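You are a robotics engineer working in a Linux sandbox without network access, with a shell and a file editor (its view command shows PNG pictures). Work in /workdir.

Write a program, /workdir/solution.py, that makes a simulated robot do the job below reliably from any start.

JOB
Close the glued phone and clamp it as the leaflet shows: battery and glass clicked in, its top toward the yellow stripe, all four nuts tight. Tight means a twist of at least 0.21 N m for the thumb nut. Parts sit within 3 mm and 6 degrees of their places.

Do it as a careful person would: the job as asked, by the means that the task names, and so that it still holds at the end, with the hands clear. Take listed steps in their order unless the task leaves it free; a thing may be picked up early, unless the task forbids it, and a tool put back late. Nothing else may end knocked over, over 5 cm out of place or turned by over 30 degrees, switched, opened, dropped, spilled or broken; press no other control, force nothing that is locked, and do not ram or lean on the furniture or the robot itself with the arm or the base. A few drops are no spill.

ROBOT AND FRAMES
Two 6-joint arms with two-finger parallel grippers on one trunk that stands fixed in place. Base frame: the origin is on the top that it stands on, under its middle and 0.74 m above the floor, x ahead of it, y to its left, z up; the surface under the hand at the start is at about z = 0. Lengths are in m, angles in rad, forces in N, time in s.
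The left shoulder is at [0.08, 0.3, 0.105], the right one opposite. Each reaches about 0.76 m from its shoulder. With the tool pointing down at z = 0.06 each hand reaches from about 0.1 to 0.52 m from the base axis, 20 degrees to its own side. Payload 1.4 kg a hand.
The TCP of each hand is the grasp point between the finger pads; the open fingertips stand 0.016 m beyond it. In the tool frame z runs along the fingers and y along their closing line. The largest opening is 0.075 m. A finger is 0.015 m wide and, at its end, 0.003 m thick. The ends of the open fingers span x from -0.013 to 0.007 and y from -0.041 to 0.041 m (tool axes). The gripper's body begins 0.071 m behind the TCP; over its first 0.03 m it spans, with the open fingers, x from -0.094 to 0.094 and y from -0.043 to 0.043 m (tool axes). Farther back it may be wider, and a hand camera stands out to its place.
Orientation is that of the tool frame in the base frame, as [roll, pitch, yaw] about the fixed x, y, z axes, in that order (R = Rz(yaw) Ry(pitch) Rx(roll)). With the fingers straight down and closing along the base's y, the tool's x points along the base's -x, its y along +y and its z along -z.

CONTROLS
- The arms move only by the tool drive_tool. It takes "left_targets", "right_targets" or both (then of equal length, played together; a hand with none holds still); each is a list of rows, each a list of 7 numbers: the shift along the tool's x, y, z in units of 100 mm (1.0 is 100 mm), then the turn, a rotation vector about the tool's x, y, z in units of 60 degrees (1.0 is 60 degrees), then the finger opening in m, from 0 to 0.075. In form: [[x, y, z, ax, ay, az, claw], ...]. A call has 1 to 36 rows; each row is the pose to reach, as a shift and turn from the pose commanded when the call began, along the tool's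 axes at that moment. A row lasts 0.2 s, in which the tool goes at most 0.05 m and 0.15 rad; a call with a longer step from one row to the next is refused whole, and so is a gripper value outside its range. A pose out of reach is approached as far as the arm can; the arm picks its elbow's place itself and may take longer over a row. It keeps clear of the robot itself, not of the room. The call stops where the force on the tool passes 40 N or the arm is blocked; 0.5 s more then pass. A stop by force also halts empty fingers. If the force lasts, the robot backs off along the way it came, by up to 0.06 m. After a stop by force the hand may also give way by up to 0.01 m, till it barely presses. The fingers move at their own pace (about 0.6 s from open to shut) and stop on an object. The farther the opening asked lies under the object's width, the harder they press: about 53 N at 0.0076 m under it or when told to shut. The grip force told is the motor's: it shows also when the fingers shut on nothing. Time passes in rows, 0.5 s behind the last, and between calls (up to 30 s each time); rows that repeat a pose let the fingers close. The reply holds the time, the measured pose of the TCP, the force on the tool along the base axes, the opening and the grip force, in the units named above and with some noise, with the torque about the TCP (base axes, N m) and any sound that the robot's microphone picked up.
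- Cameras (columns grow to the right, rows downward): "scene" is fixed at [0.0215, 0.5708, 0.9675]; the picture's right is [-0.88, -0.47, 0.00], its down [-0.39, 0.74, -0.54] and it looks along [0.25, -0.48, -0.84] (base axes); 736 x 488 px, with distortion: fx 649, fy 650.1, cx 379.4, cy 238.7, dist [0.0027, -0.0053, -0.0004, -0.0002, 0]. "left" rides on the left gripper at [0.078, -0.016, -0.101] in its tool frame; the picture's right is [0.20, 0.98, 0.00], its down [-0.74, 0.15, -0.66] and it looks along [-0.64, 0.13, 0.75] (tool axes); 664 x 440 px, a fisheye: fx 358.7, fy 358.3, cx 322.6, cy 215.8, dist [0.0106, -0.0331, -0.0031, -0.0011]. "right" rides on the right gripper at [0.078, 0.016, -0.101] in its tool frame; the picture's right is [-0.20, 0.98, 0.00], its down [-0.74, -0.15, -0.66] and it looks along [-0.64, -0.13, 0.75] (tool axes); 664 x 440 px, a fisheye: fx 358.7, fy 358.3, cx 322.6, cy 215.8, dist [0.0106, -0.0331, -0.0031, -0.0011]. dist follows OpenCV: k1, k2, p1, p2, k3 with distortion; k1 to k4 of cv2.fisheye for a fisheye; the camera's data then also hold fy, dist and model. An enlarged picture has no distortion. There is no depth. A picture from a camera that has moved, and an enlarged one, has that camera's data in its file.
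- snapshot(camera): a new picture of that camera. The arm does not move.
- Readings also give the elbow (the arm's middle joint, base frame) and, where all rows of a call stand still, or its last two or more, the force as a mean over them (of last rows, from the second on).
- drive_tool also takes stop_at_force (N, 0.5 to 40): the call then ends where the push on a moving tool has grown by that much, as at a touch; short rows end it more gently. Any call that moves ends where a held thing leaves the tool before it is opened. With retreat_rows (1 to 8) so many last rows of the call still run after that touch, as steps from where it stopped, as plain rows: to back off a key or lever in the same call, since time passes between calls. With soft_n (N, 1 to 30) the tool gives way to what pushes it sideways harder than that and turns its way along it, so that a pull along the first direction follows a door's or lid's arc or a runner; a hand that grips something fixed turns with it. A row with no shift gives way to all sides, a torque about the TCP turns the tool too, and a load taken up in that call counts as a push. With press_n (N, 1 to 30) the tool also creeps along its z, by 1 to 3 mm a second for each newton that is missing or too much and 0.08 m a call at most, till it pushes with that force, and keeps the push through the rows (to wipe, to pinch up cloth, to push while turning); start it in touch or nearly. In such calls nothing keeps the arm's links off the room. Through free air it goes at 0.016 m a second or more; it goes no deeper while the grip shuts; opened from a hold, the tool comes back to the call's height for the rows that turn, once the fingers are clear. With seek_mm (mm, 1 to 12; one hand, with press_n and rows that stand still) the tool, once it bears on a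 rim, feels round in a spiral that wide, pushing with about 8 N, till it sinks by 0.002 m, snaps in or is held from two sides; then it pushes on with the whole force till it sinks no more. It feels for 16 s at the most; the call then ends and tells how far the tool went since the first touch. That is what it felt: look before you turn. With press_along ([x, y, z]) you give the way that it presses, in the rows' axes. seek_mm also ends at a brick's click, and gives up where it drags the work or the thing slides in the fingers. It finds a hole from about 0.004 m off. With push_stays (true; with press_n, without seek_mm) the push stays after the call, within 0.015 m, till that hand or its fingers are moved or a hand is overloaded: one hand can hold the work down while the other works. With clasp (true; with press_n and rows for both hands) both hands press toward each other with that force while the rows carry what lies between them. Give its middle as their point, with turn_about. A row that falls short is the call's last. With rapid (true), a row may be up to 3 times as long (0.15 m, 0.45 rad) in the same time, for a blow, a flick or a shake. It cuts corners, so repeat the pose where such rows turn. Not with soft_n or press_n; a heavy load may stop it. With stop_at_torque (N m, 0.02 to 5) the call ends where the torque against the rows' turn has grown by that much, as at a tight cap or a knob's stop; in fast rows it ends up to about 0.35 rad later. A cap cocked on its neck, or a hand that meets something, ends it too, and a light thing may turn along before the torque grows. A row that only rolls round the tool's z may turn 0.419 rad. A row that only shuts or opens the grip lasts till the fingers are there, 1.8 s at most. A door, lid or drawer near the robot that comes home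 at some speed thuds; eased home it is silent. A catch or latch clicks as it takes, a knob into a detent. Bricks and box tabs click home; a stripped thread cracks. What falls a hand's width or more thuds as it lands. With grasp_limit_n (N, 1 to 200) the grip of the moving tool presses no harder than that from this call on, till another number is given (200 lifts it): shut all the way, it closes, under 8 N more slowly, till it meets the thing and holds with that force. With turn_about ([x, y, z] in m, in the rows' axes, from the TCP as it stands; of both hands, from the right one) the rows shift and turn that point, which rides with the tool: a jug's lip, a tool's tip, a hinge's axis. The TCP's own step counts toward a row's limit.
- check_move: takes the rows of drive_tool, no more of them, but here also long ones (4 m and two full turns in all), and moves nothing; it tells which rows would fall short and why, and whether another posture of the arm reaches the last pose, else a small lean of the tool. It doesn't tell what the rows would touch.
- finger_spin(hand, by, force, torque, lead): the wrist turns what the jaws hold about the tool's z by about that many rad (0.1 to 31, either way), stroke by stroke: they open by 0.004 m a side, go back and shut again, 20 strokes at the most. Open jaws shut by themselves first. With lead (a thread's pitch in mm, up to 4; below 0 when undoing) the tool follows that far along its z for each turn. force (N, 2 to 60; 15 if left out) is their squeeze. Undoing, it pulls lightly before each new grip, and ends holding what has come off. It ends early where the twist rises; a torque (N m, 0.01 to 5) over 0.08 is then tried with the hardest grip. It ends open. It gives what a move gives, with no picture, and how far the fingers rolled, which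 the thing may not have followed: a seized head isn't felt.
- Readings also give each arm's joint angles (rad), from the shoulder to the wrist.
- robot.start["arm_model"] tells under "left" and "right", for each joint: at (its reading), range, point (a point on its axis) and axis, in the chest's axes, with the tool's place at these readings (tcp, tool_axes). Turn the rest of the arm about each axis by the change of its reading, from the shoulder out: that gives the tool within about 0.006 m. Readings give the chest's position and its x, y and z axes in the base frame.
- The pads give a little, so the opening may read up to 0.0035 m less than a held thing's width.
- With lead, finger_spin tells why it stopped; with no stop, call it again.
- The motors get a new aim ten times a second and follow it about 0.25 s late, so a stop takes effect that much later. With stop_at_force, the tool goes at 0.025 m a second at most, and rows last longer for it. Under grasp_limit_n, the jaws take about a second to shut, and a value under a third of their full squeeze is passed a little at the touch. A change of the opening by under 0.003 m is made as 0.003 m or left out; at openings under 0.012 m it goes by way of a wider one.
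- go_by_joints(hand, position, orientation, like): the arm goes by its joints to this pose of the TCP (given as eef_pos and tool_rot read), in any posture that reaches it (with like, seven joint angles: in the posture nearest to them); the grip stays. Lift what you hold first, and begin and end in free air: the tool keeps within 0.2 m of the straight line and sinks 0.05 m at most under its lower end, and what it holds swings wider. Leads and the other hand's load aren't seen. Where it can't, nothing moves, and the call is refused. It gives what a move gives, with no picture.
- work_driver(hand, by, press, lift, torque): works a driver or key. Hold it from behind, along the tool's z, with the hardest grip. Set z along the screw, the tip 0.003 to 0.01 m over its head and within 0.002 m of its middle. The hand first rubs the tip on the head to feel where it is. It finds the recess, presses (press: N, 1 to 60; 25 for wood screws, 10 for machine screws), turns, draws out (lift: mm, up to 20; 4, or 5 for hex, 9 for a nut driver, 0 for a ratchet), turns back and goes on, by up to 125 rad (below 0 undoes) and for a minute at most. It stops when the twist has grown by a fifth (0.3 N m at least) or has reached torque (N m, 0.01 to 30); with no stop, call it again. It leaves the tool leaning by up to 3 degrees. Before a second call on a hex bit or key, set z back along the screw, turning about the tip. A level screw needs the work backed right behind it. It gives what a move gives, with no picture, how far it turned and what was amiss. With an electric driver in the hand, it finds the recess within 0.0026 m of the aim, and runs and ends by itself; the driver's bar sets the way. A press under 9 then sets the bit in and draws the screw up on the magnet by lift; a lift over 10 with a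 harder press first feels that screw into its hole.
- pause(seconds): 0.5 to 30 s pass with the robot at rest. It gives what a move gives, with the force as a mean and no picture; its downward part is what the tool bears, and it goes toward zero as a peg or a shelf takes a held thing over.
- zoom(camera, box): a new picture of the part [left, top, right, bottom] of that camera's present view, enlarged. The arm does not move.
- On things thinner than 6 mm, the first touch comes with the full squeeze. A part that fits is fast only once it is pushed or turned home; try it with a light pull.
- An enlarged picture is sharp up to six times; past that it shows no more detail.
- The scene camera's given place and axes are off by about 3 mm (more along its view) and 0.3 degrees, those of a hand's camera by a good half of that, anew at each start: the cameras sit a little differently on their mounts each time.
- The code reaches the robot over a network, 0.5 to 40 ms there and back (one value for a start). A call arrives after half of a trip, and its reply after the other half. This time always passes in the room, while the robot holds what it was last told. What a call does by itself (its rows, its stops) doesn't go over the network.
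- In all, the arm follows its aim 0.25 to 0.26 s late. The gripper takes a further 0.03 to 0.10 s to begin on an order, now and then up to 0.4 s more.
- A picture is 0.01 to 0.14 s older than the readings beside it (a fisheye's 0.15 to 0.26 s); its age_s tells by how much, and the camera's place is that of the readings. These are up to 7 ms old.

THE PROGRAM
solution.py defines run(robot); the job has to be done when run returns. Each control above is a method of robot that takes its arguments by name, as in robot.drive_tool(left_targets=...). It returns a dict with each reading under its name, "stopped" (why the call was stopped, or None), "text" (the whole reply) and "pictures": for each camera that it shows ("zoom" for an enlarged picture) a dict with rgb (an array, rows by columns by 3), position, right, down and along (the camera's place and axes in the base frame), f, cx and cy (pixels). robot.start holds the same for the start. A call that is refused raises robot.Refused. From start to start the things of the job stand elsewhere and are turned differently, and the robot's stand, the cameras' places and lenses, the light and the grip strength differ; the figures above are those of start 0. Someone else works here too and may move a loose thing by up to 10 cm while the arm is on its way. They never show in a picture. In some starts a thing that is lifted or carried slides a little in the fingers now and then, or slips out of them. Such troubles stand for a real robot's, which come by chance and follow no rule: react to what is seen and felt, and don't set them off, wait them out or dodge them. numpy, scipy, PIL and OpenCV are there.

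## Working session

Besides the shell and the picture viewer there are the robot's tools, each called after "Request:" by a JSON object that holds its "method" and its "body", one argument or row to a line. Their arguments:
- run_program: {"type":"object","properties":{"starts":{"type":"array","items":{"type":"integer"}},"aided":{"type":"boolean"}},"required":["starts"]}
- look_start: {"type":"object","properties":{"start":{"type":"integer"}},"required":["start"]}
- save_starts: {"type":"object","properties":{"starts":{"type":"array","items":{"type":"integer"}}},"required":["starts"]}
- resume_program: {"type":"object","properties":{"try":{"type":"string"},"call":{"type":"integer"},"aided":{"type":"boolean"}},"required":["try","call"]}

Start 0 reads:
t: 0.0
left_eef_pos: [0.395, 0.2958, 0.1152]
left_tool_rot: [-3.134, -0.024, 3.141]
left_wrist_force: [0.4, 0.4, -0.6]
left_wrist_torque: [-0.03, 0.0, -0.02]
left_opening: 0.0749
left_finger_force: 0.1
left_joint angles: [0.009, 0.44, 0.0, 1.328, 1.396, 1.564, 0.009]
left_elbow: [0.1931, 0.2992, 0.344]
right_eef_pos: [0.3976, -0.2957, 0.12]
right_tool_rot: [3.135, -0.027, 3.14]
right_wrist_force: [-0.8, -0.5, -0.4]
right_wrist_torque: [0.0, -0.01, -0.02]
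right_opening: 0.0749
right_finger_force: 0.1
right_joint angles: [0.009, 0.456, 0.0, 1.286, 1.424, 1.564, 0.01]
right_elbow: [0.1958, -0.2989, 0.3421]
chest position: [-0.0001, 0.0, 0.1051]
chest axes: [[1.0, 0.0, 0.0], [0.0, 1.0, 0.0], [0.0, 0.0, 1.0]]
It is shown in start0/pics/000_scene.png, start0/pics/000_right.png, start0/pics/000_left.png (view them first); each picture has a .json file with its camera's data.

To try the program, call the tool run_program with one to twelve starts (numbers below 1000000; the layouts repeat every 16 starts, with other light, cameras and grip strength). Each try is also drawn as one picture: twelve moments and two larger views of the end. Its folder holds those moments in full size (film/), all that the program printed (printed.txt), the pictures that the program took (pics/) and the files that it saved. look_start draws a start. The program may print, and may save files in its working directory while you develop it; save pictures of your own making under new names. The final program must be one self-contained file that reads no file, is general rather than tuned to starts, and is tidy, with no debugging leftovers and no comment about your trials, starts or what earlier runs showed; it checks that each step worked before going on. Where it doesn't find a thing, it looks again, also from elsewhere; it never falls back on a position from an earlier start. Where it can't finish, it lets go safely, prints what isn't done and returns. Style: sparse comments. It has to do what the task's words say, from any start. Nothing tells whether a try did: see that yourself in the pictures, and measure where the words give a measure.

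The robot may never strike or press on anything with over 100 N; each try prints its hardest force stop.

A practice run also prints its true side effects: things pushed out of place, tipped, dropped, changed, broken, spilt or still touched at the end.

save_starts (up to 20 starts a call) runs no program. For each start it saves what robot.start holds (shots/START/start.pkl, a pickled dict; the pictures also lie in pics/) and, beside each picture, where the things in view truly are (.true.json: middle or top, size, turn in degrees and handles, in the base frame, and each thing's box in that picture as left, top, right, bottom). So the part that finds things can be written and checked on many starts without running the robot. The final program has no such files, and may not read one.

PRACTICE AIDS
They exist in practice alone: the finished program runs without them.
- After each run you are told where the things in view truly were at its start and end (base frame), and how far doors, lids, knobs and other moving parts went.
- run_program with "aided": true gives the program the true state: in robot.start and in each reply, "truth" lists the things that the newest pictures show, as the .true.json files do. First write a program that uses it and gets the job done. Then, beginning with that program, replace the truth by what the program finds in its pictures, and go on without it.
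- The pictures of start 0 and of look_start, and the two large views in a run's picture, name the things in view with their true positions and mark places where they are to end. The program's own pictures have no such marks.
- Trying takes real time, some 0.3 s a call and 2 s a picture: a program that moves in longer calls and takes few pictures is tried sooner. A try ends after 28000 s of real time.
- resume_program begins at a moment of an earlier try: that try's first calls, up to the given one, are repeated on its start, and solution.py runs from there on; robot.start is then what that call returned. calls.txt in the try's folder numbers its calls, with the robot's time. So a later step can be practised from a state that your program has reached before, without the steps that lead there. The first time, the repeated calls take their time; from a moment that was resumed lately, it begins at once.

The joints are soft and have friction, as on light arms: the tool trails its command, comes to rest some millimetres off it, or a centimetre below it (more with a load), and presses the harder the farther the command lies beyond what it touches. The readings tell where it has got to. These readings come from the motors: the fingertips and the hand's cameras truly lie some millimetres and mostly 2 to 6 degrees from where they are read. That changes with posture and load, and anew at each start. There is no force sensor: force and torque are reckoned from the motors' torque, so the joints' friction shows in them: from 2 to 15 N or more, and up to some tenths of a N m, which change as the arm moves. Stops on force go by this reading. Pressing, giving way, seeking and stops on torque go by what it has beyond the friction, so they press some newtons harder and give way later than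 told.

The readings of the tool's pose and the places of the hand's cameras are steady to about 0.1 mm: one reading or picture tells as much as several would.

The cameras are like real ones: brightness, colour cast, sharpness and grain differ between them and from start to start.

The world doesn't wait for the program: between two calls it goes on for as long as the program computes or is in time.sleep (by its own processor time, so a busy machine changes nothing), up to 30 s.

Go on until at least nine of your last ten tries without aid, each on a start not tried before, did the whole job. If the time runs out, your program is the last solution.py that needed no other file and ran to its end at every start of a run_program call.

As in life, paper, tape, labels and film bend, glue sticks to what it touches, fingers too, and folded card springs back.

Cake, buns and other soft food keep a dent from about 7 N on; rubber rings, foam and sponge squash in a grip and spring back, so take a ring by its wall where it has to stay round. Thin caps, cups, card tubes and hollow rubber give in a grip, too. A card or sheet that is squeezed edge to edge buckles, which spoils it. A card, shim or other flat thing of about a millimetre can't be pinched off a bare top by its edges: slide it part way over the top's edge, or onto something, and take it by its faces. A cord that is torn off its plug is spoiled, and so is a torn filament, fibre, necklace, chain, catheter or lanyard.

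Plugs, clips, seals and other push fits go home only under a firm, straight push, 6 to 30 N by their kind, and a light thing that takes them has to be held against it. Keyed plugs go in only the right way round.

```bash
cd /workdir; ls -laR . | head -50; nproc; python3 -c "import cv2,scipy,numpy;print(cv2.__version__,scipy.__version__,numpy.__version__)"; cat start0/pics/*.json
```

```text
.:
total 16
drwxr-xr-x  4 agent agent 4096 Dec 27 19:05 .
drwxr-xr-x 22 root  root  4096 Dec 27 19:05 ..
drwxr-xr-x  2 agent agent 4096 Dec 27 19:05 pics
drwxr-xr-x  3 agent agent 4096 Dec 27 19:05 start0

./pics:
total 8
drwxr-xr-x 2 agent agent 4096 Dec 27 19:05 .
drwxr-xr-x 4 agent agent 4096 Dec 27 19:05 ..

./start0:
total 12
drwxr-xr-x 3 agent agent 4096 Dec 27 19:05 .
drwxr-xr-x 4 agent agent 4096 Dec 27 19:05 ..
drwxr-xr-x 2 agent agent 4096 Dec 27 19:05 pics

./start0/pics:
total 1308
drwxr-xr-x 2 agent agent   4096 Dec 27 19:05 .
drwxr-xr-x 3 agent agent   4096 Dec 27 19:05 ..
-rw-r--r-- 1 agent agent    276 Jan  1  1970 000_left.json
-rw-r--r-- 1 agent agent 407131 Jan  1  1970 000_left.png
-rw-r--r-- 1 agent agent    277 Jan  1  1970 000_right.json
-rw-r--r-- 1 agent agent 348410 Jan  1  1970 000_right.png
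-rw-r--r-- 1 agent agent    279 Jan  1  1970 000_scene.json
-rw-r--r-- 1 agent agent 554458 Jan  1  1970 000_scene.png
2
4.12.0 1.16.1 2.3.5
{"position": [0.3199, 0.2797, 0.2181], "right": [-0.2039, 0.979, -0.0009], "down": [0.7533, 0.1575, 0.6386], "along": [0.6254, 0.1295, -0.7695], "f": 358.7, "cx": 322.6, "cy": 215.8, "fy": 358.3, "dist": [0.0106, -0.0331, -0.0031, -0.0011], "model": "fisheye", "age_s": 0.207}{"position": [0.3231, -0.2802, 0.2232], "right": [0.2045, 0.9789, 0.0025], "down": [0.7549, -0.1593, 0.6361], "along": [0.6231, -0.1282, -0.7716], "f": 358.7, "cx": 322.6, "cy": 215.8, "fy": 358.3, "dist": [0.0106, -0.0331, -0.0031, -0.0011], "model": "fisheye", "age_s": 0.23}{"position": [0.0215, 0.5708, 0.9675], "right": [-0.8846, -0.4663, 0.0], "down": [-0.3917, 0.7432, -0.5425], "along": [0.2529, -0.4799, -0.8401], "f": 649.0, "cx": 379.4, "cy": 238.7, "fy": 650.1, "dist": [0.0027, -0.0053, -0.0004, -0.0002, 0], "model": "radial", "age_s": 0.021}
```

View /workdir/start0/pics/000_scene.png

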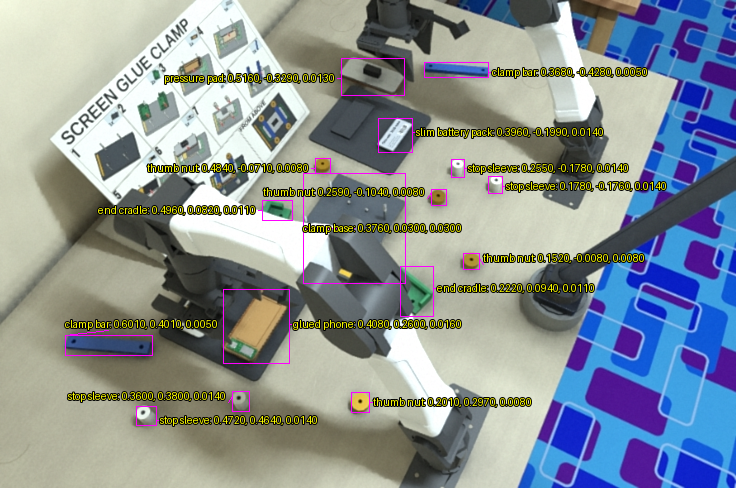

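View /workdir/start0/pics/000_right.png

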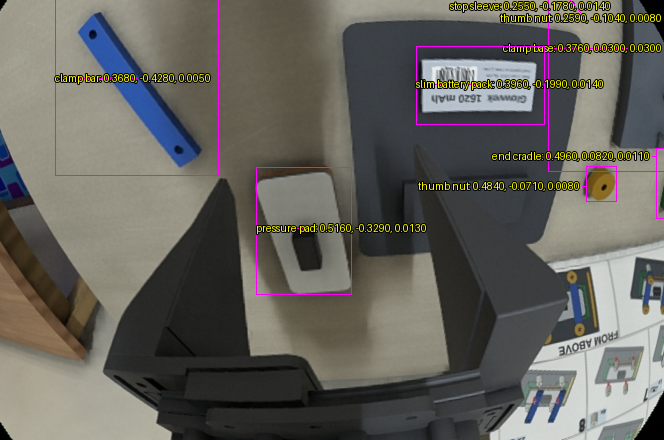

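View /workdir/start0/pics/000_left.png

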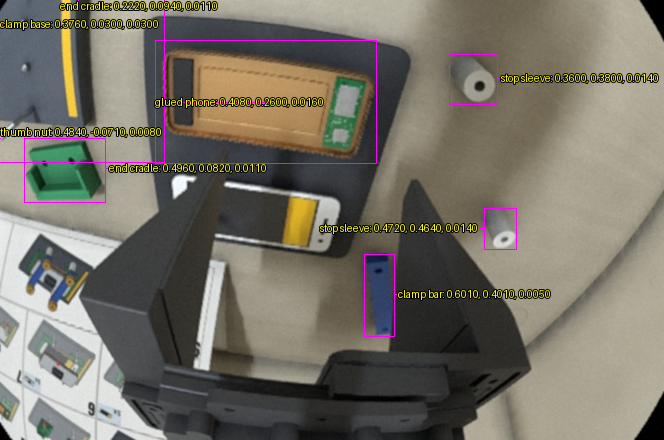

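Request:
{"method": "save_starts", "body": {
  "starts": [0,1,2,3,4,5,6,7,8,9,10,11,12,13,14,15]
}}

```text
shots/0: start.pkl, pics/000_scene.true.json, pics/000_right.true.json, pics/000_left.true.json
shots/1: start.pkl, pics/000_scene.true.json, pics/000_right.true.json, pics/000_left.true.json
shots/2: start.pkl, pics/000_scene.true.json, pics/000_right.true.json, pics/000_left.true.json
shots/3: start.pkl, pics/000_scene.true.json, pics/000_right.true.json, pics/000_left.true.json
shots/4: start.pkl, pics/000_scene.true.json, pics/000_right.true.json, pics/000_left.true.json
shots/5: start.pkl, pics/000_scene.true.json, pics/000_right.true.json, pics/000_left.true.json
shots/6: start.pkl, pics/000_scene.true.json, pics/000_right.true.json, pics/000_left.true.json
shots/7: start.pkl, pics/000_scene.true.json, pics/000_right.true.json, pics/000_left.true.json
shots/8: start.pkl, pics/000_scene.true.json, pics/000_right.true.json, pics/000_left.true.json
shots/9: start.pkl, pics/000_scene.true.json, pics/000_right.true.json, pics/000_left.true.json
shots/10: start.pkl, pics/000_scene.true.json, pics/000_right.true.json, pics/000_left.true.json
shots/11: start.pkl, pics/000_scene.true.json, pics/000_right.true.json, pics/000_left.true.json
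shots/12: start.pkl, pics/000_scene.true.json, pics/000_right.true.json, pics/000_left.true.json
shots/13: start.pkl, pics/000_scene.true.json, pics/000_right.true.json, pics/000_left.true.json
shots/14: start.pkl, pics/000_scene.true.json, pics/000_right.true.json, pics/000_left.true.json
shots/15: start.pkl, pics/000_scene.true.json, pics/000_right.true.json, pics/000_left.true.json
```

```bash
cd /workdir; ls shots shots/0 shots/0/pics; cat shots/0/pics/*scene*.true.json; python3 -c "
import pickle
d=pickle.load(open('shots/0/start.pkl','rb'))
for k,v in d.items():
    if k!='pictures': print(k,v)
for k,v in d['pictures'].items(): print(k,{a:(b if a!='rgb' else b.shape) for a,b in v.items()})
"
```

```text
shots:
0
1
10
11
12
13
14
15
2
3
4
5
6
7
8
9

shots/0:
pics
start.pkl

shots/0/pics:
000_left.json
000_left.png
000_left.true.json
000_right.json
000_right.png
000_right.true.json
000_scene.json
000_scene.png
000_scene.true.json
{"time_s": 0.0, "things": [{"name": "clamp base", "centre": [0.376, 0.03, 0.03], "size": [0.19, 0.14, 0.06], "yaw": -90.0, "tilt": 0, "foot_top_z": [0.0, 0.061], "box": [303, 173, 405, 283]}, {"name": "end cradle", "centre": [0.496, 0.082, 0.011], "size": [0.044, 0.072, 0.022], "yaw": 13.0, "tilt": 0, "foot_top_z": [0.0, 0.023], "box": [262, 200, 292, 220]}, {"name": "end cradle", "centre": [0.222, 0.094, 0.011], "size": [0.044, 0.072, 0.022], "yaw": -105.0, "tilt": 0, "foot_top_z": [0.0, 0.023], "box": [400, 266, 433, 316]}, {"name": "stop sleeve", "centre": [0.36, 0.38, 0.014], "size": [0.02, 0.02, 0.028], "yaw": 50.0, "tilt": 0, "foot_top_z": [0.0, 0.028], "box": [232, 391, 249, 411]}, {"name": "stop sleeve", "centre": [0.472, 0.464, 0.014], "size": [0.02, 0.02, 0.028], "yaw": 61.0, "tilt": 0, "foot_top_z": [0.0, 0.028], "box": [136, 406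, 156, 425]}, {"name": "stop sleeve", "centre": [0.255, -0.178, 0.014], "size": [0.02, 0.02, 0.028], "yaw": -89.0, "tilt": 0, "foot_top_z": [0.0, 0.028], "box": [451, 159, 464, 177]}, {"name": "stop sleeve", "centre": [0.178, -0.176, 0.014], "size": [0.02, 0.02, 0.028], "yaw": 157.0, "tilt": 0, "foot_top_z": [0.0, 0.028], "box": [488, 176, 502, 193]}, {"name": "clamp bar", "centre": [0.601, 0.401, 0.005], "size": [0.02, 0.134, 0.01], "yaw": -67.0, "tilt": 0, "foot_top_z": [0.0, 0.01], "box": [65, 335, 152, 355]}, {"name": "clamp bar", "centre": [0.368, -0.428, 0.005], "size": [0.02, 0.134, 0.01], "yaw": -69.0, "tilt": 0, "foot_top_z": [0.0, 0.01], "box": [424, 62, 488, 77]}, {"name": "glued phone", "centre": [0.408, 0.26, 0.016], "size": [0.128, 0.058, 0.007], "yaw": -88.0, "tilt": 0, "foot_top_z": [0.012, 0.019], "box": [223, 289, 289, 363]}, {"name": "pressure pad", "centre": [0.516, -0.329, 0.013], "size": [0.127, 0.057, 0.026], "yaw": -178.0, "tilt": 0, "foot_top_z": [0.0, 0.026], "box": [341, 58, 404, 95]}, {"name": "thumb nut", "centre": [0.201, 0.297, 0.008], "size": [0.028, 0.028, 0.015], "yaw": 78.0, "tilt": 0, "foot_top_z": [0.0, 0.015], "box": [351, 392, 369, 412]}, {"name": "thumb nut", "centre": [0.152, -0.008, 0.008], "size": [0.028, 0.028, 0.015], "yaw": 117.0, "tilt": 0, "foot_top_z": [0.0, 0.015], "box": [463, 253, 479, 269]}, {"name": "thumb nut", "centre": [0.484, -0.071, 0.008], "size": [0.028, 0.028, 0.015], "yaw": -132.0, "tilt": 0, "foot_top_z": [0.0, 0.015], "box": [315, 158, 330, 173]}, {"name": "thumb nut", "centre": [0.259, -0.104, 0.008], "size": [0.028, 0.028, 0.015], "yaw": -29.0, "tilt": 0, "foot_top_z": [0.0, 0.015], "box": [431, 189, 446, 205]}, {"name": "slim battery pack", "centre": [0.396, -0.199, 0.014], "size": [0.078, 0.034, 0.004],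 "yaw": -92.0, "tilt": 0, "foot_top_z": [0.012, 0.016], "box": [378, 118, 412, 152]}]}stopped None
text t: 0.0
left_eef_pos: [0.395, 0.2958, 0.1152]
left_tool_rot: [-3.134, -0.024, 3.141]
left_wrist_force: [0.4, 0.4, -0.6]
left_wrist_torque: [-0.03, 0.0, -0.02]
left_opening: 0.0749
left_finger_force: 0.1
left_joint angles: [0.009, 0.44, 0.0, 1.328, 1.396, 1.564, 0.009]
left_elbow: [0.1931, 0.2992, 0.344]
right_eef_pos: [0.3976, -0.2957, 0.12]
right_tool_rot: [3.135, -0.027, 3.14]
right_wrist_force: [-0.8, -0.5, -0.4]
right_wrist_torque: [0.0, -0.01, -0.02]
right_opening: 0.0749
right_finger_force: 0.1
right_joint angles: [0.009, 0.456, 0.0, 1.286, 1.424, 1.564, 0.01]
right_elbow: [0.1958, -0.2989, 0.3421]
chest position: [-0.0001, 0.0, 0.1051]
chest axes: [[1.0, 0.0, 0.0], [0.0, 1.0, 0.0], [0.0, 0.0, 1.0]]
t 0.0
left_eef_pos [0.395, 0.2958, 0.1152]
left_tool_rot [-3.134, -0.024, 3.141]
left_wrist_force [0.4, 0.4, -0.6]
left_wrist_torque [-0.03, 0.0, -0.02]
left_opening 0.0749
left_finger_force 0.1
left_joint angles [0.009, 0.44, 0.0, 1.328, 1.396, 1.564, 0.009]
left_elbow [0.1931, 0.2992, 0.344]
right_eef_pos [0.3976, -0.2957, 0.12]
right_tool_rot [3.135, -0.027, 3.14]
right_wrist_force [-0.8, -0.5, -0.4]
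right_wrist_torque [0.0, -0.01, -0.02]
right_opening 0.0749
right_finger_force 0.1
right_joint angles [0.009, 0.456, 0.0, 1.286, 1.424, 1.564, 0.01]
right_elbow [0.1958, -0.2989, 0.3421]
chest position [-0.0001, 0.0, 0.1051]
chest axes [[1.0, 0.0, 0.0], [0.0, 1.0, 0.0], [0.0, 0.0, 1.0]]
arm_model {'left': {'at': [0.00855, 0.4407, 0.0, 1.3282, 1.39661, 1.56364, 0.0089], 'range': [[-2.58309, 3.01942], [-1.53589, 2.05949], [0.0, 0.0], [0.03491, 3.05433], [-1.53589, 1.53589], [0.03491, 3.10669], [-2.05949, 2.05949]], 'point': [[0.06, 0.3, -0.0409], [0.08, 0.2998, 0.0], [0.08, 0.2998, 0.0], [0.1926, 0.2988, 0.2388], [0.4446, 0.2967, 0.2495], [0.4823, 0.2964, 0.1745], [0.442, 0.2965, 0.1402]], 'axis': [[0.0, 0.0, -1.0], [0.0085, 1.0, 0.0], [0.0, 0.0, 0.0], [0.0085, 1.0, 0.0], [0.0085, 1.0, 0.0], [0.9997, -0.0085, -0.0237], [0.0238, 0.007, 0.9997]], 'slides': [False, False, False, False, False, False, False], 'tcp': [0.3949, 0.2956, 0.0103], 'tool_axes': [[-0.9997, -0.0004, 0.0238], [-0.0005, 1.0, -0.007], [-0.0238, -0.007, -0.9997]]}, 'right': {'at': [0.00803, 0.45623, 0.0, 1.28683, 1.42506, 1.56399, 0.00977], 'range': [[-2.58309, 3.01942], [-1.53589, 2.05949], [0.0, 0.0], [0.03491, 3.05433], [-1.53589, 1.53589], [0.03491, 3.10669], [-2.05949, 2.05949]], 'point': [[0.06, -0.3, -0.0409], [0.08, -0.2998, 0.0], [0.08, -0.2998, 0.0], [0.1963, -0.2989, 0.237], [0.4479, -0.2969, 0.2542], [0.4855, -0.2966, 0.1792], [0.4451, -0.2967, 0.1449]], 'axis': [[0.0, 0.0, 1.0], [-0.008, 1.0, 0.0], [0.0, 0.0, 0.0], [-0.008, 1.0, 0.0], [-0.008, 1.0, 0.0], [-0.9996, -0.008, 0.0264], [-0.0264, 0.0066, -0.9996]], 'slides': [False, False, False, False, False, False, False], 'tcp': [0.3976, -0.2957, 0.0151], 'tool_axes': [[-0.9997, 0.0018, 0.0265], [0.002, 1.0, 0.0066], [-0.0264, 0.0066, -0.9996]]}}
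scene {'position': array([0.0215, 0.5708, 0.9675]), 'right': array([-0.8846, -0.4663,  0.    ]), 'down': array([-0.3917,  0.7432, -0.5425]), 'along': array([ 0.2529, -0.4799, -0.8401]), 'f': 649.0, 'cx': 379.4, 'cy': 238.7, 'fy': 650.1, 'dist': array([ 0.0027, -0.0053, -0.0004, -0.0002,  0.    ]), 'model': 'radial', 'age_s': 0.021, 'rgb': (488, 736, 3)}
right {'position': array([ 0.3231, -0.2802,  0.2232]), 'right': array([0.2045, 0.9789, 0.0025]), 'down': array([ 0.7549, -0.1593,  0.6361]), 'along': array([ 0.6231, -0.1282, -0.7716]), 'f': 358.7, 'cx': 322.6, 'cy': 215.8, 'fy': 358.3, 'dist': array([ 0.0106, -0.0331, -0.0031, -0.0011]), 'model': 'fisheye', 'age_s': 0.23, 'rgb': (440, 664, 3)}
left {'position': array([0.3199, 0.2797, 0.2181]), 'right': array([-2.039e-01,  9.790e-01, -9.000e-04]), 'down': array([0.7533, 0.1575, 0.6386]), 'along': array([ 0.6254,  0.1295, -0.7695]), 'f': 358.7, 'cx': 322.6, 'cy': 215.8, 'fy': 358.3, 'dist': array([ 0.0106, -0.0331, -0.0031, -0.0011]), 'model': 'fisheye', 'age_s': 0.207, 'rgb': (440, 664, 3)}
```

```bash
cd /workdir; python3 -c "
import cv2,numpy as np
for g in range(4):
    ims=[cv2.imread(f'shots/{i}/pics/000_scene.png') for i in range(4*g,4*g+4)]
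    print([i.shape for i in ims])
    ims=[cv2.resize(i,(920,610)) for i in ims]
    cv2.imwrite(f'pics/m{g}.png',np.vstack([np.hstack(ims[:2]),np.hstack(ims[2:])]))
"
python3 - <<'E'
import json,glob
for i in range(16):
    T={}
    for c in ['scene','left','right']:
        for t in json.load(open(f'/workdir/shots/{i}/pics/000_{c}.true.json'))['things']:
            T[(t['name'],tuple(t['centre']))]=t
    print(i, json.load(open(f'/workdir/shots/{i}/pics/000_scene.json'))['position'])
    d={}
    for (n,c),t in sorted(T.items()):
        d.setdefault(n,[]).append(f"({c[0]:.3f},{c[1]:.3f},{t['yaw']:.0f})")
        d.setdefault(n+'_sz',set()).add(tuple(t['size']))
    for n in d:
        if not n.endswith('_sz'): print('   ',n,*d[n],d[n+'_sz'])
E
```

```text
[(488, 736, 3), (488, 736, 3), (488, 736, 3), (488, 736, 3)]
[(488, 736, 3), (488, 736, 3), (488, 736, 3), (488, 736, 3)]
[(488, 736, 3), (488, 736, 3), (488, 736, 3), (488, 736, 3)]
[(488, 736, 3), (488, 736, 3), (488, 736, 3), (488, 736, 3)]
0 [0.0215, 0.5708, 0.9675]
    clamp bar (0.368,-0.428,-69) (0.601,0.401,-67) {(0.02, 0.134, 0.01)}
    clamp base (0.376,0.030,-90) {(0.19, 0.14, 0.06)}
    end cradle (0.222,0.094,-105) (0.496,0.082,13) {(0.044, 0.072, 0.022)}
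    glued phone (0.408,0.260,-88) {(0.128, 0.058, 0.007)}
    pressure pad (0.516,-0.329,-178) {(0.127, 0.057, 0.026)}
    slim battery pack (0.396,-0.199,-92) {(0.078, 0.034, 0.004)}
    stop sleeve (0.178,-0.176,157) (0.255,-0.178,-89) (0.360,0.380,50) (0.472,0.464,61) {(0.02, 0.02, 0.028)}
    thumb nut (0.152,-0.008,117) (0.201,0.297,78) (0.259,-0.104,-29) (0.484,-0.071,-132) {(0.028, 0.028, 0.015)}
1 [0.0504, -0.3469, 1.1884]
    clamp bar (0.293,-0.438,22) (0.429,0.275,-119) {(0.02, 0.134, 0.01)}
    clamp base (0.390,-0.139,9) {(0.19, 0.14, 0.06)}
    end cradle (0.175,-0.378,-64) (0.183,0.253,-154) {(0.044, 0.072, 0.022)}
    glued phone (0.308,0.063,-79) {(0.128, 0.058, 0.007)}
    pressure pad (0.495,-0.511,-146) {(0.127, 0.057, 0.026)}
    slim battery pack (0.403,-0.354,-90) {(0.078, 0.034, 0.004)}
    stop sleeve (0.126,-0.134,135) (0.210,-0.219,19) (0.223,-0.490,20) (0.315,0.357,-106) {(0.02, 0.02, 0.028)}
    thumb nut (0.146,-0.208,109) (0.181,0.057,-110) (0.195,-0.139,101) (0.274,-0.292,-163) {(0.028, 0.028, 0.015)}
2 [-0.061, -0.9507, 0.4023]
    clamp bar (0.320,-0.416,-90) (0.480,0.381,37) {(0.02, 0.134, 0.01)}
    clamp base (0.438,-0.102,163) {(0.19, 0.14, 0.06)}
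    end cradle (0.154,-0.151,-80) (0.234,0.033,-168) {(0.044, 0.072, 0.022)}
    front glass (0.486,0.157,-89) {(0.128, 0.058, 0.004)}
    glued phone (0.390,0.155,-89) {(0.128, 0.058, 0.007)}
    pressure pad (0.435,-0.486,34) {(0.127, 0.057, 0.026)}
    slim battery pack (0.378,-0.303,-89) {(0.078, 0.034, 0.004)}
    stop sleeve (0.127,-0.396,-4) (0.374,0.026,99) (0.610,0.271,-105) {(0.02, 0.02, 0.028)}
    thumb nut (0.172,-0.507,18) (0.174,-0.309,-55) (0.264,0.212,122) (0.279,-0.192,-52) {(0.028, 0.028, 0.015)}
3 [-0.249, -0.518, 0.804]
    clamp bar (0.167,-0.179,-41) (0.297,0.558,155) {(0.02, 0.134, 0.01)}
    clamp base (0.409,0.011,7) {(0.19, 0.14, 0.06)}
    end cradle (0.203,0.437,-5) (0.253,0.177,122) {(0.044, 0.072, 0.022)}
    glued phone (0.384,0.262,-92) {(0.128, 0.058, 0.007)}
    pressure pad (0.429,-0.412,-113) {(0.127, 0.057, 0.026)}
    slim battery pack (0.400,-0.234,-81) {(0.078, 0.034, 0.004)}
    stop sleeve (0.226,-0.308,48) (0.292,-0.407,81) (0.365,0.430,147) (0.456,0.427,-115) {(0.02, 0.02, 0.028)}
    thumb nut (0.201,0.099,176) (0.264,-0.081,-87) (0.279,-0.331,35) (0.433,0.127,129) {(0.028, 0.028, 0.015)}
4 [0.1003, 0.0851, 1.1397]
    clamp bar (0.094,-0.487,-152) (0.364,0.292,54) {(0.02, 0.134, 0.01)}
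    clamp base (0.406,-0.150,-94) {(0.19, 0.14, 0.06)}
    end cradle (0.203,-0.044,24) (0.232,-0.455,168) {(0.044, 0.072, 0.022)}
    front glass (0.508,0.061,-92) {(0.128, 0.058, 0.004)}
    glued phone (0.412,0.065,-92) {(0.128, 0.058, 0.007)}
    pressure pad (0.345,-0.495,-69) {(0.127, 0.057, 0.026)}
    slim battery pack (0.368,-0.373,-88) {(0.078, 0.034, 0.004)}
    stop sleeve (0.219,-0.227,126) (0.227,-0.352,-114) (0.240,0.038,-170) {(0.02, 0.02, 0.028)}
    thumb nut (0.264,-0.174,160) (0.292,-0.252,-99) (0.316,0.008,1) (0.429,-0.632,-148) {(0.028, 0.028, 0.015)}
5 [-0.3016, -0.9369, 1.1358]
    clamp bar (0.104,-0.128,-141) (0.513,-0.624,73) {(0.02, 0.134, 0.01)}
    clamp base (0.326,-0.245,-94) {(0.19, 0.14, 0.06)}
    end cradle (0.123,0.056,-177) (0.165,-0.532,106) {(0.044, 0.072, 0.022)}
    front glass (0.398,-0.003,-92) {(0.128, 0.058, 0.004)}
    glued phone (0.302,0.000,-92) {(0.128, 0.058, 0.007)}
    pressure pad (0.423,-0.546,-76) {(0.127, 0.057, 0.026)}
    slim battery pack (0.342,-0.481,-82) {(0.078, 0.034, 0.004)}
    stop sleeve (0.223,0.103,-65) (0.261,-0.641,-180) (0.301,0.152,-137) {(0.02, 0.02, 0.028)}
    thumb nut (0.200,-0.324,42) (0.311,0.229,79) (0.350,-0.717,-9) (0.454,-0.217,-175) {(0.028, 0.028, 0.015)}
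6 [-0.214, -0.4712, 0.8686]
    clamp bar (0.288,0.458,-131) (0.356,-0.318,-93) {(0.02, 0.134, 0.01)}
    clamp base (0.376,0.052,-166) {(0.19, 0.14, 0.06)}
    end cradle (0.140,-0.018,-85) (0.260,-0.117,-11) {(0.044, 0.072, 0.022)}
    glued phone (0.413,0.265,-90) {(0.128, 0.058, 0.007)}
    pressure pad (0.339,-0.319,-135) {(0.127, 0.057, 0.026)}
    slim battery pack (0.403,-0.170,-93) {(0.078, 0.034, 0.004)}
    stop sleeve (0.159,0.056,-67) (0.181,-0.192,25) (0.295,0.217,81) (0.487,-0.363,108) {(0.02, 0.02, 0.028)}
    thumb nut (0.196,0.226,-89) (0.256,-0.246,-135) (0.439,0.447,47) (0.532,-0.018,-86) {(0.028, 0.028, 0.015)}
7 [-0.7493, -1.4579, 0.6015]
    clamp bar (0.385,0.402,-168) (0.432,-0.550,-119) {(0.02, 0.134, 0.01)}
    clamp base (0.429,-0.043,19) {(0.19, 0.14, 0.06)}
    end cradle (0.194,-0.111,108) (0.250,-0.269,-14) {(0.044, 0.072, 0.022)}
    front glass (0.509,0.165,-90) {(0.128, 0.058, 0.004)}
    glued phone (0.413,0.165,-90) {(0.128, 0.058, 0.007)}
    pad board (0.435,-0.306,-91) {(0.17, 0.19, 0.012)}
    pressure pad (0.460,-0.241,-75) {(0.127, 0.057, 0.026)}
    slim battery pack (0.380,-0.305,-91) {(0.078, 0.034, 0.004)}
    stop sleeve (0.149,0.233,139) (0.178,-0.426,50) {(0.02, 0.02, 0.028)}
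    thumb nut (0.162,-0.289,127) (0.274,0.234,-67) (0.280,-0.387,-97) (0.559,0.319,-142) {(0.028, 0.028, 0.015)}
8 [-0.0816, -0.3441, 1.4584]
    clamp bar (0.213,-0.454,56) (0.411,0.372,28) {(0.02, 0.134, 0.01)}
    clamp base (0.205,-0.069,-159) {(0.19, 0.14, 0.06)}
    end cradle (0.198,-0.332,-123) (0.231,0.159,90) {(0.044, 0.072, 0.022)}
    glued phone (0.415,0.172,-90) {(0.128, 0.058, 0.007)}
    pressure pad (0.501,-0.020,-90) {(0.127, 0.057, 0.026)}
    slim battery pack (0.379,-0.307,-93) {(0.078, 0.034, 0.004)}
    stop sleeve (0.205,-0.202,-96) (0.231,0.091,-67) (0.275,0.347,179) (0.323,-0.476,-124) {(0.02, 0.02, 0.028)}
    thumb nut (0.354,0.024,29) (0.368,-0.094,-24) (0.428,-0.045,172) (0.473,-0.502,125) {(0.028, 0.028, 0.015)}
9 [-0.2823, -0.8285, 1.2586]
    clamp bar (0.379,-0.634,-91) (0.443,0.239,-130) {(0.02, 0.134, 0.01)}
    clamp base (0.418,-0.183,5) {(0.19, 0.14, 0.06)}
    end cradle (0.151,0.064,-72) (0.228,-0.306,-72) {(0.044, 0.072, 0.022)}
    glued phone (0.379,0.003,-76) {(0.128, 0.058, 0.007)}
    pressure pad (0.251,-0.431,-34) {(0.127, 0.057, 0.026)}
    slim battery pack (0.385,-0.430,-98) {(0.078, 0.034, 0.004)}
    stop sleeve (0.172,-0.056,25) (0.224,0.241,-157) (0.250,-0.229,-143) (0.281,0.096,56) {(0.02, 0.02, 0.028)}
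    thumb nut (0.096,-0.453,165) (0.100,0.130,-18) (0.167,-0.529,105) (0.242,-0.133,94) {(0.028, 0.028, 0.015)}
10 [-0.0973, -0.7534, 1.2741]
    clamp bar (0.354,-0.447,39) (0.427,0.502,80) {(0.02, 0.134, 0.01)}
    clamp base (0.358,0.023,-86) {(0.19, 0.14, 0.06)}
    end cradle (0.250,0.166,98) (0.515,0.003,117) {(0.044, 0.072, 0.022)}
    glued phone (0.392,0.267,-87) {(0.128, 0.058, 0.007)}
    pressure pad (0.291,-0.395,-91) {(0.127, 0.057, 0.026)}
    slim battery pack (0.393,-0.191,-98) {(0.078, 0.034, 0.004)}
    stop sleeve (0.130,0.240,1) (0.221,-0.236,-89) (0.242,0.081,-3) (0.464,0.098,176) {(0.02, 0.02, 0.028)}
    thumb nut (0.167,-0.030,-160) (0.196,0.317,-133) (0.233,0.023,-12) (0.262,0.290,-102) {(0.028, 0.028, 0.015)}
11 [-0.2404, -0.7075, 0.8048]
    clamp bar (0.132,-0.413,167) (0.281,0.246,180) {(0.02, 0.134, 0.01)}
    clamp base (0.388,-0.176,-56) {(0.19, 0.14, 0.06)}
    end cradle (0.171,-0.098,112) (0.185,-0.541,-90) {(0.044, 0.072, 0.022)}
    front glass (0.494,0.046,-88) {(0.128, 0.058, 0.004)}
    glued phone (0.398,0.043,-88) {(0.128, 0.058, 0.007)}
    pressure pad (0.490,-0.519,-90) {(0.127, 0.057, 0.026)}
    slim battery pack (0.377,-0.432,-84) {(0.078, 0.034, 0.004)}
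    stop sleeve (0.237,-0.034,164) (0.268,-0.343,-89) (0.284,-0.498,-101) (0.383,0.262,-64) {(0.02, 0.02, 0.028)}
    thumb nut (0.203,-0.360,136) (0.211,0.118,-85) (0.543,0.192,-56) {(0.028, 0.028, 0.015)}
12 [-0.0454, 0.3366, 0.962]
    clamp bar (0.252,0.115,174) (0.341,-0.584,96) {(0.02, 0.134, 0.01)}
    clamp base (0.317,-0.124,0) {(0.19, 0.14, 0.06)}
    end cradle (0.470,-0.097,-34) (0.477,-0.212,-9) {(0.044, 0.072, 0.022)}
    glued phone (0.363,0.091,-89) {(0.128, 0.058, 0.007)}
    pressure pad (0.376,-0.484,-82) {(0.127, 0.057, 0.026)}
    slim battery pack (0.263,-0.354,-102) {(0.078, 0.034, 0.004)}
    stop sleeve (0.177,-0.233,94) (0.182,0.067,-131) (0.226,-0.584,100) (0.263,-0.008,-9) {(0.02, 0.02, 0.028)}
    thumb nut (0.081,-0.137,121) (0.092,-0.513,44) (0.179,0.218,-131) (0.319,-0.685,83) {(0.028, 0.028, 0.015)}
13 [0.0293, -0.5922, 0.9822]
    clamp bar (0.371,-0.441,85) (0.434,0.376,-97) {(0.02, 0.134, 0.01)}
    clamp base (0.328,0.017,19) {(0.19, 0.14, 0.06)}
    end cradle (0.149,-0.315,170) (0.165,0.409,81) {(0.044, 0.072, 0.022)}
    glued phone (0.388,0.250,-99) {(0.128, 0.058, 0.007)}
    pressure pad (0.474,-0.405,-20) {(0.127, 0.057, 0.026)}
    slim battery pack (0.377,-0.197,-87) {(0.078, 0.034, 0.004)}
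    stop sleeve (0.116,-0.113,161) (0.168,-0.086,-51) (0.474,-0.043,40) (0.491,0.015,-7) {(0.02, 0.02, 0.028)}
    thumb nut (0.223,0.276,0) (0.233,-0.163,-155) (0.310,-0.341,-149) (0.312,0.471,54) {(0.028, 0.028, 0.015)}
14 [-0.3211, -0.5009, 0.7206]
    clamp bar (0.239,0.299,0) (0.485,-0.276,-116) {(0.02, 0.134, 0.01)}
    clamp base (0.372,0.115,85) {(0.19, 0.14, 0.06)}
    end cradle (0.236,0.134,-64) (0.300,-0.052,-94) {(0.044, 0.072, 0.022)}
    glued phone (0.370,0.366,-77) {(0.128, 0.058, 0.007)}
    pressure pad (0.320,-0.196,162) {(0.127, 0.057, 0.026)}
    slim battery pack (0.406,-0.105,-90) {(0.078, 0.034, 0.004)}
    stop sleeve (0.191,-0.116,-32) (0.245,0.059,156) (0.398,0.535,109) (0.479,0.569,-5) {(0.02, 0.02, 0.028)}
    thumb nut (0.122,-0.026,-52) (0.185,0.451,-62) (0.220,-0.318,-36) (0.497,0.089,-94) {(0.028, 0.028, 0.015)}
15 [-0.2175, -0.328, 1.395]
    clamp bar (0.258,-0.520,55) (0.487,0.330,104) {(0.02, 0.134, 0.01)}
    clamp base (0.403,-0.057,126) {(0.19, 0.14, 0.06)}
    end cradle (0.157,-0.073,156) (0.236,-0.338,110) {(0.044, 0.072, 0.022)}
    glued phone (0.413,0.165,-90) {(0.128, 0.058, 0.007)}
    pressure pad (0.438,-0.458,-20) {(0.127, 0.057, 0.026)}
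    slim battery pack (0.359,-0.276,-90) {(0.078, 0.034, 0.004)}
    stop sleeve (0.221,-0.155,-110) (0.232,0.143,34) (0.244,-0.021,-174) (0.271,0.275,48) {(0.02, 0.02, 0.028)}
    thumb nut (0.151,0.272,-46) (0.220,0.305,-147) (0.265,-0.223,104) (0.323,-0.403,144) {(0.028, 0.028, 0.015)}
```

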